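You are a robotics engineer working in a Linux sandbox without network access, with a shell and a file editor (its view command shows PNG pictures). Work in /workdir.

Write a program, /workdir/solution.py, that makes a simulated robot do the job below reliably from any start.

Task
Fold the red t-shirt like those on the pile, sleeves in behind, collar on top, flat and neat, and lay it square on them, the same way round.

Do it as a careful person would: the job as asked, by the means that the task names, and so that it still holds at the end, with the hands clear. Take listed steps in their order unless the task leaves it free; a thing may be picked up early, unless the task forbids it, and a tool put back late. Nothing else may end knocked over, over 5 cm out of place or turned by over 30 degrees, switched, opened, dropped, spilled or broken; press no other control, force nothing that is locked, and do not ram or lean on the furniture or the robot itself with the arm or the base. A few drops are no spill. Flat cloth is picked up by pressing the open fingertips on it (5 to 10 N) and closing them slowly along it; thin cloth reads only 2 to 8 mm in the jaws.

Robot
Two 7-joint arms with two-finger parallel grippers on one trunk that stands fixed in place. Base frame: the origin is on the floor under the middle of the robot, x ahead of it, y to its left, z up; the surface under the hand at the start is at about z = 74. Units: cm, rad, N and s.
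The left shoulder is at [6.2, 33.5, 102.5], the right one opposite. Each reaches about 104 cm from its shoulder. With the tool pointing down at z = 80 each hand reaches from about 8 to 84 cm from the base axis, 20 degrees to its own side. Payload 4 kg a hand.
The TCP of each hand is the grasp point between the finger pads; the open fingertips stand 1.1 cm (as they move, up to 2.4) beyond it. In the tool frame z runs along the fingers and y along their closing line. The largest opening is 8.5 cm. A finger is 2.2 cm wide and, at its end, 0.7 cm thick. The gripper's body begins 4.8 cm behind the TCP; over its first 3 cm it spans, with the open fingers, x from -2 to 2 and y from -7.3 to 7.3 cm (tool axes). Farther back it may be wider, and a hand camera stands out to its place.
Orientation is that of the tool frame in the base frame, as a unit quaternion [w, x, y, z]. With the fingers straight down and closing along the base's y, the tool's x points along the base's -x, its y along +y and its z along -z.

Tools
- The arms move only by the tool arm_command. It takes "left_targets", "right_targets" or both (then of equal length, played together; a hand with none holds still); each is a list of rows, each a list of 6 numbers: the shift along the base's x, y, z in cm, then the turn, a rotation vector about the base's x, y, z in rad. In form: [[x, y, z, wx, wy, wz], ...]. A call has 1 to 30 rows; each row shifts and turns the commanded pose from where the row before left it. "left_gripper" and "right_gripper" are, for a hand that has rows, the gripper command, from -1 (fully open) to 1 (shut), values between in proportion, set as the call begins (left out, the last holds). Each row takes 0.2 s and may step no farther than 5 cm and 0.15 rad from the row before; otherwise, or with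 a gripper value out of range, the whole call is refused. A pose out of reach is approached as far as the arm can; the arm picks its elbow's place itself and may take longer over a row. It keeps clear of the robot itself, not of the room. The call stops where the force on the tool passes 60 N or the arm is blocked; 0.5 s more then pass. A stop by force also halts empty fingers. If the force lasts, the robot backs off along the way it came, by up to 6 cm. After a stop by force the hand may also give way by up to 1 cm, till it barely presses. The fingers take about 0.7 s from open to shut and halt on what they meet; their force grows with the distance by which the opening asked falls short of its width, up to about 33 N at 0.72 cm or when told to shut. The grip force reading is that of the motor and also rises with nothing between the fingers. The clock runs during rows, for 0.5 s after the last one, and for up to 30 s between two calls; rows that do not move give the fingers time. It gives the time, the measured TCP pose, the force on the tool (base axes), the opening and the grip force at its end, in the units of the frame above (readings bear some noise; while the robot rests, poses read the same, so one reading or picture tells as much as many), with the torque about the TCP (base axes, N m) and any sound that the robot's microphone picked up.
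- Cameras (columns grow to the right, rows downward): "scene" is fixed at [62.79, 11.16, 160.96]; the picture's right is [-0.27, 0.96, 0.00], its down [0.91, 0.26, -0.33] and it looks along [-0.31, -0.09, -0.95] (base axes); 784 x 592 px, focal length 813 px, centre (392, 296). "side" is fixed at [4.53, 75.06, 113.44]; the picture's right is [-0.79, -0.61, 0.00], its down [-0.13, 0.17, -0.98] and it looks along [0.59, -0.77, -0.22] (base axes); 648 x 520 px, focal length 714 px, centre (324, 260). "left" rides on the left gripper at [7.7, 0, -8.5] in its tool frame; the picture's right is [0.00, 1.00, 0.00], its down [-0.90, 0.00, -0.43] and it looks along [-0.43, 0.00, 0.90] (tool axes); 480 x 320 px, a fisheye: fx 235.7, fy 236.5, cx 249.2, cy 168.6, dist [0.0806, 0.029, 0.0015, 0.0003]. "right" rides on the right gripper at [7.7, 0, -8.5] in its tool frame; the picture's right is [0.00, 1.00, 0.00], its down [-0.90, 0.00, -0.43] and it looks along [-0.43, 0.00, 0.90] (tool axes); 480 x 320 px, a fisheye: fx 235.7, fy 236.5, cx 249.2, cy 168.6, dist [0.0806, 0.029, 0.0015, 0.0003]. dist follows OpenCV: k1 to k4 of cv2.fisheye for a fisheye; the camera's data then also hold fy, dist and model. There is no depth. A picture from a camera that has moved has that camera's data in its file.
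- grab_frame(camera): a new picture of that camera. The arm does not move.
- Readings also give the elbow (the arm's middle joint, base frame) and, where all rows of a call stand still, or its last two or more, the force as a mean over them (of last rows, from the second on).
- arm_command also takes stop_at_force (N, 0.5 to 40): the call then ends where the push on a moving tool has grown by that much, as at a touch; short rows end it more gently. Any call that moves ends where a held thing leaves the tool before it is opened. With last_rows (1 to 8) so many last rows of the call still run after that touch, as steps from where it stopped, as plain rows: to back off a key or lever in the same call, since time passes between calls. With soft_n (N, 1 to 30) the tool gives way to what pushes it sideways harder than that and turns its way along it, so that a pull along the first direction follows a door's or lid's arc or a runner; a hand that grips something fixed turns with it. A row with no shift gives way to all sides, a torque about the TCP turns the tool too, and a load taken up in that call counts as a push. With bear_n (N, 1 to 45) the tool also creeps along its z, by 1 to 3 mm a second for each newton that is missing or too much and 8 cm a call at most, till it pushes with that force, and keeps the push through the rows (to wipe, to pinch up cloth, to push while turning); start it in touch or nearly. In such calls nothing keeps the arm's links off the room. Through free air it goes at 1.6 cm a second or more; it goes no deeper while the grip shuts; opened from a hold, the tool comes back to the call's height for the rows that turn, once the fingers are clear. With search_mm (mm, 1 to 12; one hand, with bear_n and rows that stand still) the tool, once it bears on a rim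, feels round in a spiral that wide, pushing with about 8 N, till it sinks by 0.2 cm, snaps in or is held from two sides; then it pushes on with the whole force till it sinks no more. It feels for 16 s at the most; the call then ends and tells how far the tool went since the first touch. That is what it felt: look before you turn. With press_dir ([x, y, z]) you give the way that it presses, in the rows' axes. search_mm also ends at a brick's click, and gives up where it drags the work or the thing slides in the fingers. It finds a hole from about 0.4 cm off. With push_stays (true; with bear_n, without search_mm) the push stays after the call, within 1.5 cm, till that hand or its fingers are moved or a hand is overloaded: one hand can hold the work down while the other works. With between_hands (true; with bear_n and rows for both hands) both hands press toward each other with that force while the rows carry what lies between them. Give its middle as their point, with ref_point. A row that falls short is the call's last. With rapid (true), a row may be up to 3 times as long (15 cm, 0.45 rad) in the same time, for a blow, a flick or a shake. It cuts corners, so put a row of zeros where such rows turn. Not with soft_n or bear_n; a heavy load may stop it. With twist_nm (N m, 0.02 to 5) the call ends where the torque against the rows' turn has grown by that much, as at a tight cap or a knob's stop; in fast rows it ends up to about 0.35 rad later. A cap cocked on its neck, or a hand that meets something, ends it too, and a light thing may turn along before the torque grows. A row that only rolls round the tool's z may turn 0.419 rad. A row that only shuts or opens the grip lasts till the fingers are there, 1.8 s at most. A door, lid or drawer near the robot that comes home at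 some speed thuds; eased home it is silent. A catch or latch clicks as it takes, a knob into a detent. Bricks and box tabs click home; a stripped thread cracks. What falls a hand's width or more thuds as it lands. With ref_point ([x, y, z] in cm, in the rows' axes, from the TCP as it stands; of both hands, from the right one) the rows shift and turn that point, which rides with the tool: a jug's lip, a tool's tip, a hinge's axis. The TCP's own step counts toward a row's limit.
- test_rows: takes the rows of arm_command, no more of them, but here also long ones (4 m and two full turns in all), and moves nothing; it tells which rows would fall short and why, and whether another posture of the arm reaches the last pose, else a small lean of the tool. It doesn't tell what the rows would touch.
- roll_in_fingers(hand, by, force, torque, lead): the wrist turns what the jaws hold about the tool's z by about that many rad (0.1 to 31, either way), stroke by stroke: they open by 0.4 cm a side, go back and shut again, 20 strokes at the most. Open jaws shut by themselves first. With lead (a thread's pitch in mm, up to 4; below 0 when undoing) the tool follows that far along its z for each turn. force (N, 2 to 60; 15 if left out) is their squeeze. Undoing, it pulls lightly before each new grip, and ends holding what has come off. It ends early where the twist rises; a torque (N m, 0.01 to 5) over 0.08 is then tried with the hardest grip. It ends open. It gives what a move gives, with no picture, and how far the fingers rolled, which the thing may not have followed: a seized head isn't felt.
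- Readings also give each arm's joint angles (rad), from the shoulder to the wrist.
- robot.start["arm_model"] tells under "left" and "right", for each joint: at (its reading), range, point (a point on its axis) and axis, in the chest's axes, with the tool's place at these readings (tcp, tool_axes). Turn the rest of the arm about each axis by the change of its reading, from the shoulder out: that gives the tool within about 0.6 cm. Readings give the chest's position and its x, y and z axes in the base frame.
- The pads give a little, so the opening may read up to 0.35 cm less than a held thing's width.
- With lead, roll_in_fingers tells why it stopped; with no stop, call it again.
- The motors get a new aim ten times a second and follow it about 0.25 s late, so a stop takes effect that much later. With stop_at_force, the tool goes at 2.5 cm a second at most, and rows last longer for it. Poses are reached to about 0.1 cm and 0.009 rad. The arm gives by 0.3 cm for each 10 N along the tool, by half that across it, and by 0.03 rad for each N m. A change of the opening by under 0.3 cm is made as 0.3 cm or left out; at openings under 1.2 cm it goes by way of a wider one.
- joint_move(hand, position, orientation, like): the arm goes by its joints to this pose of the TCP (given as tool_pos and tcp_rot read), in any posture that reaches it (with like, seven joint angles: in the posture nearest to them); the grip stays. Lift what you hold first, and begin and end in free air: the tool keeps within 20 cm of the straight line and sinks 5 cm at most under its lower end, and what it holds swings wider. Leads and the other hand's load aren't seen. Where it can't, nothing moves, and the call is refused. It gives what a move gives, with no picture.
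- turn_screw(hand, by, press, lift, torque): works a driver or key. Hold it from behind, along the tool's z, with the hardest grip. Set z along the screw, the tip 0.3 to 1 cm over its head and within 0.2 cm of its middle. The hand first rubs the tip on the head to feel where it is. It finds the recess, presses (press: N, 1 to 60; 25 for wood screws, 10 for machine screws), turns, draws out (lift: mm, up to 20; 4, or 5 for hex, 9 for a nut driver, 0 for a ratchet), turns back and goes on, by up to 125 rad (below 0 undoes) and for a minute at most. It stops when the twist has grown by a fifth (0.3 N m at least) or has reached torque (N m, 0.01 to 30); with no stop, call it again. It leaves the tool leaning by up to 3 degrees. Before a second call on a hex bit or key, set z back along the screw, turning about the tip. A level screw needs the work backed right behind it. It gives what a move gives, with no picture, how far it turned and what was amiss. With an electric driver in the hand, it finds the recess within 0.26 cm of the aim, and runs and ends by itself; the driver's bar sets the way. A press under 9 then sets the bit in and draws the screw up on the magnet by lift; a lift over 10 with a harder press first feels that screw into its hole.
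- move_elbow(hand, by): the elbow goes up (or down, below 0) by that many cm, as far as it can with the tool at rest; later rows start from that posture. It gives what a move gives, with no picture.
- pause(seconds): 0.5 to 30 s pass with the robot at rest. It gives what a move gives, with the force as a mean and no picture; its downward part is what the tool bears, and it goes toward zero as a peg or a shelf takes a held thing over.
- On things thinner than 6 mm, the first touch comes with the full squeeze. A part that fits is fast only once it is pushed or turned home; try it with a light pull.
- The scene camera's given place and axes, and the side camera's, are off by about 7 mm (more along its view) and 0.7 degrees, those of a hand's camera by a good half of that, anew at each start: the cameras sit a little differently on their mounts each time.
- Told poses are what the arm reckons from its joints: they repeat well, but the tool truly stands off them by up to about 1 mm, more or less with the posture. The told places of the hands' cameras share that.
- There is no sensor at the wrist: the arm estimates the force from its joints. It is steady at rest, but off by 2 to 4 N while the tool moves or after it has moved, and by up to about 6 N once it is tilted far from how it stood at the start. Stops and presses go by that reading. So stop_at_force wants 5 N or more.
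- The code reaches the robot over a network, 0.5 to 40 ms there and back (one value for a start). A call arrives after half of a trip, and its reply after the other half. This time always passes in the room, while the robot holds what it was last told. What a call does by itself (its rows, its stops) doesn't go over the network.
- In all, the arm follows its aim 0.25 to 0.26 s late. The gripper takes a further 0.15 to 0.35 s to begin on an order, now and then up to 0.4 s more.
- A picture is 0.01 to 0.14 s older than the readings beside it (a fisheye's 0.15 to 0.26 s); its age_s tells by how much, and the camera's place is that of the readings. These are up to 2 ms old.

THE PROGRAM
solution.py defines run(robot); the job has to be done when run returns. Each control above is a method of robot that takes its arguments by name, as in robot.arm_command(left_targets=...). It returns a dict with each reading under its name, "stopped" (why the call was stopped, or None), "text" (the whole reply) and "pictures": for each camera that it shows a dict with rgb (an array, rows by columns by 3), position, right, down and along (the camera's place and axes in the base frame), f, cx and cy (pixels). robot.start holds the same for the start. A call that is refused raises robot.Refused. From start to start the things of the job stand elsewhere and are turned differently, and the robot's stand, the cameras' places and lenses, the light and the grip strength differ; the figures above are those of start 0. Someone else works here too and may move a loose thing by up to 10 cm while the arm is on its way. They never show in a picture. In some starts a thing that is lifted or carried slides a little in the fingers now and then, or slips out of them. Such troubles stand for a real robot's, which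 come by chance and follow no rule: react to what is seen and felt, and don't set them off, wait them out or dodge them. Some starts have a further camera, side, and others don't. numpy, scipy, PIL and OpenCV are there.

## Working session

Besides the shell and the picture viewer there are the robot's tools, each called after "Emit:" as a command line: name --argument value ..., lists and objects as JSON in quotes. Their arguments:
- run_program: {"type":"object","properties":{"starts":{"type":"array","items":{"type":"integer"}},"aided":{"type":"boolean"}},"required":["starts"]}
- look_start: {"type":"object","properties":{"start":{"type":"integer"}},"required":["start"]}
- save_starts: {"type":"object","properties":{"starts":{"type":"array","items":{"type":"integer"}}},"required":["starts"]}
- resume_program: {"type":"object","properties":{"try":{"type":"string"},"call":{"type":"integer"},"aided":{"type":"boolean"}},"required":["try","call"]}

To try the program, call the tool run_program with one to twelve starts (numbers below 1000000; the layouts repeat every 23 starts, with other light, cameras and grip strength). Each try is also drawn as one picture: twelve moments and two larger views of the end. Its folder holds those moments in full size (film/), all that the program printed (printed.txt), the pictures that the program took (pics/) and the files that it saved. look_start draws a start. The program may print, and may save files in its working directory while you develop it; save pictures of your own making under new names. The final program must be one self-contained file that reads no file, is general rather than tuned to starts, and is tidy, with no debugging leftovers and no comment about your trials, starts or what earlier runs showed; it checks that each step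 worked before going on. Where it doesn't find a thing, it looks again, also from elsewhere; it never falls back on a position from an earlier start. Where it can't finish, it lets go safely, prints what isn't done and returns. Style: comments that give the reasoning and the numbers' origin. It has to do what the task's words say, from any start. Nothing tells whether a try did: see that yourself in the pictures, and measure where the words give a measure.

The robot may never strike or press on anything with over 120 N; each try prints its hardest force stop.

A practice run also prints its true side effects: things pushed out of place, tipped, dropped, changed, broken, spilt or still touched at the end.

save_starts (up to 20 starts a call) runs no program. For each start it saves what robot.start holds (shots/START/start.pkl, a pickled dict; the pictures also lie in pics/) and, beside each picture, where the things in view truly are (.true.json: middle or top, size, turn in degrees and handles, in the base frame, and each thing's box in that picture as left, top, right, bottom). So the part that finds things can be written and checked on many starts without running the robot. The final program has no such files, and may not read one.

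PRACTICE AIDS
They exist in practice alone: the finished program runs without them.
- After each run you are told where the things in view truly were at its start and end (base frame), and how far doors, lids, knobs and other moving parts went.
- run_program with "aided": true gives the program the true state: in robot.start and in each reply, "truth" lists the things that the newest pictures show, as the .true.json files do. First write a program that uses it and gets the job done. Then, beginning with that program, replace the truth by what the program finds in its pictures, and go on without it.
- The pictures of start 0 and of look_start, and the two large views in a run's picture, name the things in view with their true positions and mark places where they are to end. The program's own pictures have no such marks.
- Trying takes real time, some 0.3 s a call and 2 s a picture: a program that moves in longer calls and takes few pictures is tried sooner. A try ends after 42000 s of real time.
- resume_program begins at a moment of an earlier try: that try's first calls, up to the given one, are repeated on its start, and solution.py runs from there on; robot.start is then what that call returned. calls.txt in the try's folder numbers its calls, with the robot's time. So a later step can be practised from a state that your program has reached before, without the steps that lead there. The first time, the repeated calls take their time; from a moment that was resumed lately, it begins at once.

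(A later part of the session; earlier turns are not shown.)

```bash
cd /workdir; sed -n 380,740p w/c_job.py
```

```text
        left, right = (self.arms.aim[h][:2] * (1 - share) + point * share for h, point in zip(HANDS, station))
        return self.across(np.r_[(left + right) / 2, angle(left - right) - np.pi / 2], 0, span, height)

    # ------------------------------------------------------------ opening the heap

    def draw_out(self, tip, place):
        """Lifts the shirt by a tip and draws it out along the table. The left hand then holds that
        tip and the right one the far end: both are corners of the shirt."""
        point, closing = self.tip_grip(tip, 2.2)
        hand = LEFT if length(point - SHOULDER[LEFT][:2]) < 92 else RIGHT
        self.arms.move({OTHER[hand]: [self.parked(OTHER[hand])]})
        self.pinch({hand: (point, closing)}, hover=11)
        # Hanging by a corner the shirt is up to 47 cm long.
        stops = [(point, 22), (placed(place, (-6, -22)), 47), (placed(place, (-6, 14)), 10)]
        headings = np.linspace(self.arms.aim[hand][3], place[2], 3)
        path = [raised(self.arms.aim[hand], 3)] + [in_air(hand, xy, self.table_z + z, a) for (xy, z), a in zip(stops, headings)]
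        self.arms.move({hand: path})
        held, end = placed(place, [(-6, 21), (-8, -17)])
        if hand == LEFT:
            out = bearing(RIGHT, end)
            shots = self.pictures({LEFT: in_air(LEFT, held, self.table_z + 10, place[2]),
                                   RIGHT: self.eye(RIGHT, end - 7 * unit(out), 24, end, out)}, [RIGHT])
            self.check_held([LEFT])
            shirt, grips = TopView(shots, end, 26, self.table_z + 0.4).red(), {}
            if shirt is None:
                raise Mishap("the shirt's far end is not in sight")
            self.shirt = shirt
        else:
            self.lead({RIGHT: [in_air(RIGHT, held, self.table_z + 1.5, place[2])]})
            self.let_go()
            outline = self.look_at_shirt((held + end) / 2).outline
            grips = {LEFT: self.tip_grip(outline[np.argmax(length(outline - end))], 2.0)}
        outline = self.shirt.outline
        self.pinch({**grips, RIGHT: self.tip_grip(outline[np.argmax(length(outline - held))], 2.0)})

    def lay_by_corners(self, place, way):
        """Lifts the shirt by the two corners in hand and lays it down away from the robot (way 1)
        or toward it (-1). Returns where the corners were let go."""
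        span = min(self.span() + 0.5, 41)
        top = self.across(place, -19 * way, span, 36)
        self.carry([self.halfway(top, 0.3, span - 2, 18), top, self.across(place, 11 * way, span, 6), self.across(place, 16 * way, span, 1.5)])
        held = {hand: self.arms.aim[hand][:2] for hand in HANDS}
        self.let_go()
        self.look_at_shirt(place[:2])
        return held

    def lay_again(self, tips, way):
        """Takes the shirt by {hand: corner} and lays it down anew."""
        place = self.best_place([(-16 * way, -16), (18 * way, -24), (18 * way, 24), (-16 * way, 19)],
                                [pair(16 * way, 20), pair(-12 * way, 14), pair(-19 * way, 20, 36)])
        self.pinch({hand: self.tip_grip(point, 2.0) for hand, point in tips.items()})
        return self.lay_by_corners(place, way), place[2] + (way < 0) * np.pi

    def open_out(self, tip):
        """Spreads the shirt by two of its corners till its hem lies free, and returns the hem."""
        place = self.best_place([(-19, -20), (18, -23), (19, 23), (-16, 20)],
                                [pair(16, 20), pair(-7, 17), pair(-19, 20, 36), ((15, 21), (-14, -10), 0)])
        self.draw_out(tip, place)
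        held, laid = self.lay_by_corners(place, 1), place[2]
        for attempt in range(3):
            hem = find_hem(self.shirt, laid)
            if hem is not None:
                return hem
            # The second corner was no sleeve: try the one farthest from the first corner instead.
            corners = self.shirt.outline[self.shirt.corners()]
            fresh = corners[np.min([length(corners - point) for point in held.values()], 0) > 10]
            if attempt == 2 or not len(fresh):
                break
            tips = {LEFT: corners[np.argmin(length(corners - held[LEFT]))], RIGHT: fresh[np.argmax(length(fresh - held[LEFT]))]}
            if strain(tips[LEFT], tips[RIGHT], 0) > 60:
                break
            held, laid = self.lay_again(tips, SECOND_LAY)
        raise Mishap("the hem did not come free")

    def outermost_tip(self):
        """The corner that sticks out most; of about equal ones the nearest to the pile, so that the
        shirt is drawn away from it."""
        corners = self.shirt.outline[self.shirt.corners(0.4)]
        out = length(corners - self.shirt.middle)
        corners = corners[out > out.max() - 1.5]
        return corners[np.argmin(self.pile.distance(corners))]

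    # ------------------------------------------------------------ laying flat
    # From here on the shirt's place is its middle, directed from the collar to the hem.

    def lay_by_hem(self, hem):
        """Hangs the shirt by its hem and lays it away from the robot. Returns its place."""
        outline = [(HALF + 2, 16), (0, 17), (-10, 24), (-HALF - DRAG / 2, 9)]
        place = self.best_place(outline + [(u, -v) for u, v in outline[::-1]],
                                [pair(20, 13.5), pair(-20 - DRAG, 13.5, 44), pair(-18, 12.5), pair(-19, 8), pair(23, 8)], self.folding_cost)
        corners = shared_out(hem)
        along = angle(corners[LEFT] - corners[RIGHT])
        self.pinch({hand: (self.shirt.inside_of(corner, 2.4)[0], along) for hand, corner in corners.items()},
                   later=0.6 * wrap(place[2] + np.pi / 2 - along))
        span = self.span() + np.clip((27 - self.span()) / 2, 0, 1)
        top = self.across(place, -20 - DRAG, span, 44)
        self.carry([self.halfway(top, 0.02, span - 0.5, 3), self.halfway(top, 0.5, span - 0.5, 30), top,
                    self.across(place, 16.5, span, 3.5), self.across(place, 20, span, LET_GO)])
        self.let_go()
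        self.look_at_shirt(place[:2])
        return place

    def fitted(self, place, folded=(), line=None):
        """The shirt's place, from its hem, its neck and its sides; `folded` are the sides folded in."""
        parts = []
        for side in (1, -1):
            wide = line if side in folded else SHIRT_WIDTH / 2
            own = [[(HALF, 0), (HALF, wide - 1)], [(1.2 - HALF, 6.4), (-HALF, 5.3), (1.1 - HALF, 0)]]
            if side not in folded:
                own += [[(HALF, wide), (-2, wide)], [(3.7 - HALF, 12), (1.2 - HALF, 6.4)]]
            elif len(folded) == 2:
                own += [[(HALF, wide), (3 - HALF, wide)]]
            parts += [along_line(np.array(part) * (1, side), 1.0) for part in own]
        return self.shirt.fit(np.vstack(parts), place, 6, 0.25)

    def edges_at(self, place, u):
        """How far the shirt reaches to the left and to the right of its axis, at u."""
        middle = placed(place, (u, 0))
        return np.array([length(self.shirt.edge(middle, unit(place[2] + s * np.pi / 2)) - middle) for s in (1, -1)])

    def shows_front(self, place):
        """How clearly a close look at the neck of this place shows the deep neckline of the front."""
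        neck = placed(place, (3 - HALF, 0))
        hand = min(HANDS, key=lambda h: length(neck - SHOULDER[h][:2]))
        out = bearing(hand, neck)
        eye = self.eye(hand, neck - 7 * unit(out), 12, neck, out)
        self.close = TopView(self.pictures({hand: eye, OTHER[hand]: self.parked(OTHER[hand])}, [hand]), neck, 13, self.table_z + 0.4, 0.1)
        return find_neck(self.close, np.r_[placed(place, (-HALF, 0)), place[2] + np.pi])[1]

    def side_tips(self, place, side):
        """The hem's corner and the sleeve's tip on one side."""
        own = seen_from(place, self.shirt.outline)
        return self.shirt.outline[[np.argmax(own @ (1, side)), np.argmax(np.where(own[:, 0] < 0, own @ (-0.4, side), -99))]]

    def turn_over(self, place):
        """Takes the shirt by one side and lays it on its other face. Returns the hem."""
        tips = min((shared_out(self.side_tips(place, side)) for side in (1, -1)), key=lambda t: strain(t[LEFT], t[RIGHT], 0))
        hands = np.r_[tips[LEFT], angle(tips[LEFT] - tips[RIGHT]) - np.pi / 2]
        self.lay_again(tips, int(np.sign(seen_from(hands, place[:2])[0])))
        hem = find_hem(self.shirt)
        if hem is None:
            raise Mishap("the hem did not come free")
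        return hem

    def lay_flat(self, hem):
        """Lays the shirt flat on its face, and returns its place."""
        for _ in range(4):
            place, misfit = self.fitted(self.lay_by_hem(hem))
            own = seen_from(place, self.shirt.outline)
            widths = np.array([self.edges_at(place, u).sum() for u in (18, 12, 6, 0)])
            front = self.shows_front(place)
            self.note(place=place, misfit=misfit, widths=widths, ends=(own[:, 0].min(), own[:, 0].max()),
                      sleeves=(own[:, 1].max(), own[:, 1].min()), front=front)
            if front > 5.2:
                hem = self.turn_over(place)
            elif widths.min() < 27 or misfit > 0.9:
                hem = [self.side_tips(place, side)[0] for side in (1, -1)]
            else:
                return place
        raise Mishap("the shirt does not lie flat")

    def note(self, **what):
        pass

    def pinch_shoulders(self, place, vs):
        """Pinches both shoulder seams, vs to the left and right of the axis. Returns the hands' frame."""
        self.pinch({hand: self.edge_grip(placed(place, (-10, SIDE[hand] * v)), place[2] + np.pi, 0.6) for hand, v in zip(HANDS, vs)},
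                   roll=0.1, apart=0.2 * (sum(vs) < 20))
        left, right = (self.arms.aim[hand][:2] for hand in HANDS)
        return np.r_[(left + right) / 2, angle(left - right) - np.pi / 2]

    def spread_sleeves(self, place):
        """The sleeves' tips end up tucked under. Lifted by the shoulders they hang free, and lie down spread."""
        held, span = self.pinch_shoulders(place, (SPREAD_V, SPREAD_V)), self.span()
        high = SPREAD_LIFT
        self.carry([self.across(held, 0.8, span, 3), self.across(held, 0.4 * high, span, 0.65 * high), self.across(held, 0.75 * high, span, high)])
        self.note(lifted=1)
        self.carry([self.across(held, 0.25 * high, span, 0.65 * high), self.across(held, -1, span, 3.5), self.across(held, -1, span, LET_GO)])
        self.let_go({hand: place[2] + np.pi for hand in HANDS})
        self.look_at_shirt(place[:2])
        place, misfit = self.fitted(place)
        own = seen_from(place, self.shirt.outline)
        self.note(place=place, misfit=misfit, ends=(own[:, 0].min(), own[:, 0].max()), sleeves=(own[:, 1].max(), own[:, 1].min()))
        return place

    # ------------------------------------------------------------ folding

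    def fold_over(self, ends, arcs, fullness=1.0):
        """Swings each hand over an arc of the given height to its end pose."""
        paths = {}
        for hand, end in ends.items():
            paths[hand] = []
            for turn in np.linspace(0, np.pi, 7)[1:]:
                pose = self.arms.aim[hand] + (end - self.arms.aim[hand]) * (1 - np.cos(turn)) / 2
                paths[hand].append(in_air(hand, pose[:2], pose[2] + arcs[hand] * abs(np.sin(turn)) ** fullness, pose[3], pose[4:]))
        self.arms.move(paths)
        self.check_held(paths)

    def fold_side(self, place, side, line, height):
        """Takes a cuff and a hem corner over the line, onto the shirt's back: both at once if both
        hands reach there, else the cuff first."""
        costs = side_fold_costs(place, side)
        at_cuff, at_hem = min(costs, key=lambda k: costs[k] + 100 * (SINGLE and k[0] != k[1]))
        cuff = self.edge_grip(placed(place, (-11.5 - CUFF_AT, side * 13)), place[2] + side * (np.pi / 2 - CUFF_TURN))
        parts = {at_cuff: (cuff, CUFF_SLACK, height)}
        if at_hem == at_cuff:
            self.arms.move({OTHER[at_cuff]: [self.parked(OTHER[at_cuff])]})
            self.turn_in(place, side, line, parts)
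            self.look_at_shirt(place[:2], level=0.5)
            self.note(half_side=1, edges=[self.edges_at(place, u) for u in (19, 10, 0, -10, -17)])
            self.arms.move({OTHER[at_hem]: [self.parked(OTHER[at_hem])]})
        parts[at_hem] = self.edge_grip(placed(place, (HALF - 2.4, 0)), place[2] + side * np.pi / 2), HEM_SLACK, 1.4
        self.turn_in(place, side, line, parts)

    def turn_in(self, place, side, line, parts):
        grips = {hand: part[0] for hand, part in parts.items()}
        self.pinch(grips, roll=0.08, level=-0.05)
        ends, arcs, wipes = {}, {}, {}
        for hand, ((xy, inward), slack, z) in parts.items():
            # What the inner finger stood on goes to its mirror image; the fold's bend uses up a little.
            u, v = seen_from(place, xy + PINCH_OPENING / 2 * unit(inward))
            wipes[hand] = 2 * place[2] + np.pi - inward
            heading = self.arms.aim[hand][3] + wrap(wipes[hand] - inward)
            target = placed(place, (u, side * (2 * line + slack) - v))
            end = in_air(hand, target, self.table_z + z, heading)
            ends[hand] = raised(end, 1.3 * np.sin(length(end[4:])))
            arcs[hand] = 0.6 + CUFF_ARC * (abs(v) - line)
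        self.fold_over(ends, arcs, 0.8)
        self.let_go(wipes)

    def fold_sides(self, place):
        line, folded = self.pile.wide / 2 + 0.2, []
        for side, height in ((1, 1.3), (-1, 2.0)):
            self.fold_side(place, side, line, height)
            folded.append(side)
            self.look_at_shirt(place[:2], level=0.7)
            place, misfit = self.fitted(place, folded, line)
            self.note(place=place, misfit=misfit, edges=[self.edges_at(place, u) for u in (19, 10, 0, -10, -17)])
        return place

    def fold_in_half(self, place):
        """Lays the shoulders on the hem. Returns the place of the folded shirt."""
        hem = seen_from(place, self.shirt.edge(place[:2], unit(place[2])))[0]
        self.strip, self.hem = self.shirt, placed(place, (hem, 0))
        held = self.pinch_shoulders(place, self.edges_at(place, -16) - 1.6)
        travel, ends = (hem + OVERSHOOT - seen_from(place, held[:2])[0]) * unit(place[2]), {}
        for hand in HANDS:
            pose = self.arms.aim[hand]
            end = in_air(hand, pose[:2] + travel, self.table_z + 2.4, pose[3], -0.2 * SIDE[hand] * unit(place[2] + np.pi / 2))
            ends[hand] = raised(end, 1.2 * np.sin(length(end[4:])))
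        self.fold_over(ends, {hand: HALF_ARC + 0.8 for hand in HANDS}, 0.5)
        self.let_go({hand: place[2] for hand in HANDS})
        return self.look_at_packet(np.r_[placed(place, (hem - 9, 0)), place[2]])

    def look_at_packet(self, place):
        shirt = self.look_at_shirt(place[:2], level=1.5, spread=5)
        own = seen_from(place, shirt.outline)
        size = np.ptp(own, axis=0)
        place, misfit = shirt.fit(folded_outline(*size), np.r_[placed(place, (own.min(0) + own.max(0)) / 2), place[2]], 2, 0.15)
        self.packet = Box(place, *size)
        self.note(place=place, misfit=misfit, size=size, hem=seen_from(place, self.hem), edges=[self.edges_at(place, u) for u in (7, 0, -7)])
        return place

    def pat(self, place):
        left = lambda h: SIDE[h] * unit(place[2] + np.pi / 2)
        for u in (-8.5, -3):
            poses = {h: on_cloth(h, placed(place, (u, 5.8 * SIDE[h])), self.table_z + 1.0, place[2], 4.5, -0.3 * left(h)) for h in HANDS}
            self.arms.move({h: [raised(p, 9), raised(p, 4), raised(p, 1.5), p, p, raised(p, 3), raised(p, 9)] for h, p in poses.items()}, opening=4.5)
        return self.look_at_packet(place)

    def lay_by_neck(self, place):
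        """Lifts the folded shirt by the back of the neck and the hem under it, and lays it on the pile."""
        pile, long, costs = self.pile.place, self.packet.long, self.neck_costs(np.r_[self.hem, place[2]])
        hand = min(costs, key=costs.get)
        later = wrap(pile[2] - place[2]) - bearing(hand, pile) + bearing(hand, place)
        hem, neck = (seen_from(place, point)[0] for point in (self.hem, self.shirt.edge(place[:2], unit(place[2]))))
        outer, inner = max(neck, hem) + 0.8, min(neck, hem) - BITE
        self.arms.move({OTHER[hand]: [self.parked(OTHER[hand])]})
        self.pinch({hand: (placed(place, ((outer + inner) / 2, 0)), place[2] + np.pi)}, outer - inner, roll=0.14, scoop=SCOOP, level=-0.25, hover=10, later=0.5 * later)
        start, top = self.arms.aim[hand], self.pile_top - self.table_z
        grip, aside = seen_from(place, start[:2])
        held, hang = np.r_[placed(place, (grip, 0)), place[2]], inner + long / 2

        def over(frame, u, height):
            # The hand keeps its lean across the shirt, which would else hang askew.
            heading = start[3] + wrap(frame[2] - place[2])
            return in_air(hand, placed(frame, (u, aside)), self.table_z + height, heading, start[4:] @ unit(start[3]) * unit(heading))

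        high = top + hang + 4.5
        self.lead({hand: [over(held, -0.3, 3), over(held, -0.25 * hang, 0.65 * hang), over(held, -0.65 * hang, high)]})
        self.note(hanging=1)
        self.lead({hand: [over(pile, 2 - long / 2, high)]})
        self.lead({hand: [over(pile, 3 - long / 2, top + hang), over(pile, grip - 0.4 * hang, top + 0.7 * hang),
                          over(pile, grip - 1.5, top + 5), over(pile, grip, top + 1.2)]})
        self.note(down=1)
        self.let_go({hand: pile[2]})

    def lay_by_sides(self, place):
        long, pile, top = self.packet.long, self.pile.place, self.pile_top - self.table_z
        u = min(long / 2 - 5, seen_from(place, self.hem)[0] - 2.6)
        middle, edges = placed(place, (u, 0)), {}
        for hand in HANDS:
            out = SIDE[hand] * unit(place[2] + np.pi / 2)
            near, far = sorted(length(shape.edge(middle, out) - middle) for shape in (self.strip, self.shirt))
            edges[hand] = near - BITE, min(far, near + 2.5) + 0.7
        opening = max(b - a for a, b in edges.values())
        self.pinch({h: (placed(place, (u, SIDE[h] * (edges[h][1] - opening / 2))), place[2] - SIDE[h] * np.pi / 2) for h in HANDS},
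                   opening, roll=0.28, scoop=SCOOP, level=-0.35, hover=10, later=0.7 * wrap(pile[2] - place[2]))
        aims = self.arms.aim
        held, span, hang = np.r_[(aims[LEFT][:2] + aims[RIGHT][:2]) / 2, place[2]], self.span() + 0.8, u + long / 2
        pile = np.r_[placed(pile, (0, seen_from(place, held[:2])[1])), pile[2]]
        self.carry([self.across(held, -0.3, span, 3), self.across(held, -0.25 * hang, span, 0.7 * hang),
                    self.across(held, -0.5 * hang, span, top + hang + 2)], 0.28)
        self.note(hanging=1)
        self.carry([self.across(pile, u - 0.75 * hang, span, top + hang + 2), self.across(pile, u - 0.72 * hang, span, top + hang - 1),
                    self.across(pile, u - 0.35 * hang, span, top + 0.6 * hang), self.across(pile, u - 1.2, span, top + 4),
                    self.across(pile, u + 0.3, span, top + 1.4)], 0.28)
        self.note(down=1)
        self.let_go({hand: pile[2] + SIDE[hand] * np.pi / 2 for hand in HANDS})

    def lay_on_pile(self, place):
        if PAT:
            place = self.pat(place)
        self.look_at_pile(self.pile.place[:2])
        (self.lay_by_neck if TRANSFER == 'neck' else self.lay_by_sides)(place)

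    def look_at_result(self):
        shots = self.views_from_above(self.pile.place[:2], 32)
        shape = TopView(shots, self.pile.place[:2], 30, self.pile_top + 1.5).red()
        if shape is not None:
            self.shirt = shape
            own = seen_from(self.pile.place, shape.outline)
            self.note(lo=own.min(0), hi=own.max(0), pile=(self.pile.long / 2, self.pile.wide / 2), area=shape.area)

    def attempt(self):
        self.look_at_shirt(self.shirt.middle)
        hem = find_hem(self.shirt)
        if hem is None or strain(*shared_out(hem).values(), 0) > 20:
            hem = self.open_out(self.outermost_tip())
        self.lay_on_pile(self.fold_in_half(self.fold_sides(self.spread_sleeves(self.lay_flat(hem)))))
        self.look_at_result()


def run(robot):
    job = Job(robot)
    job.get_bearings()
    for _ in range(5):
        try:
            job.attempt()
            return
        except Mishap as mishap:
            print("starting again:", mishap)
            job.let_go()
```

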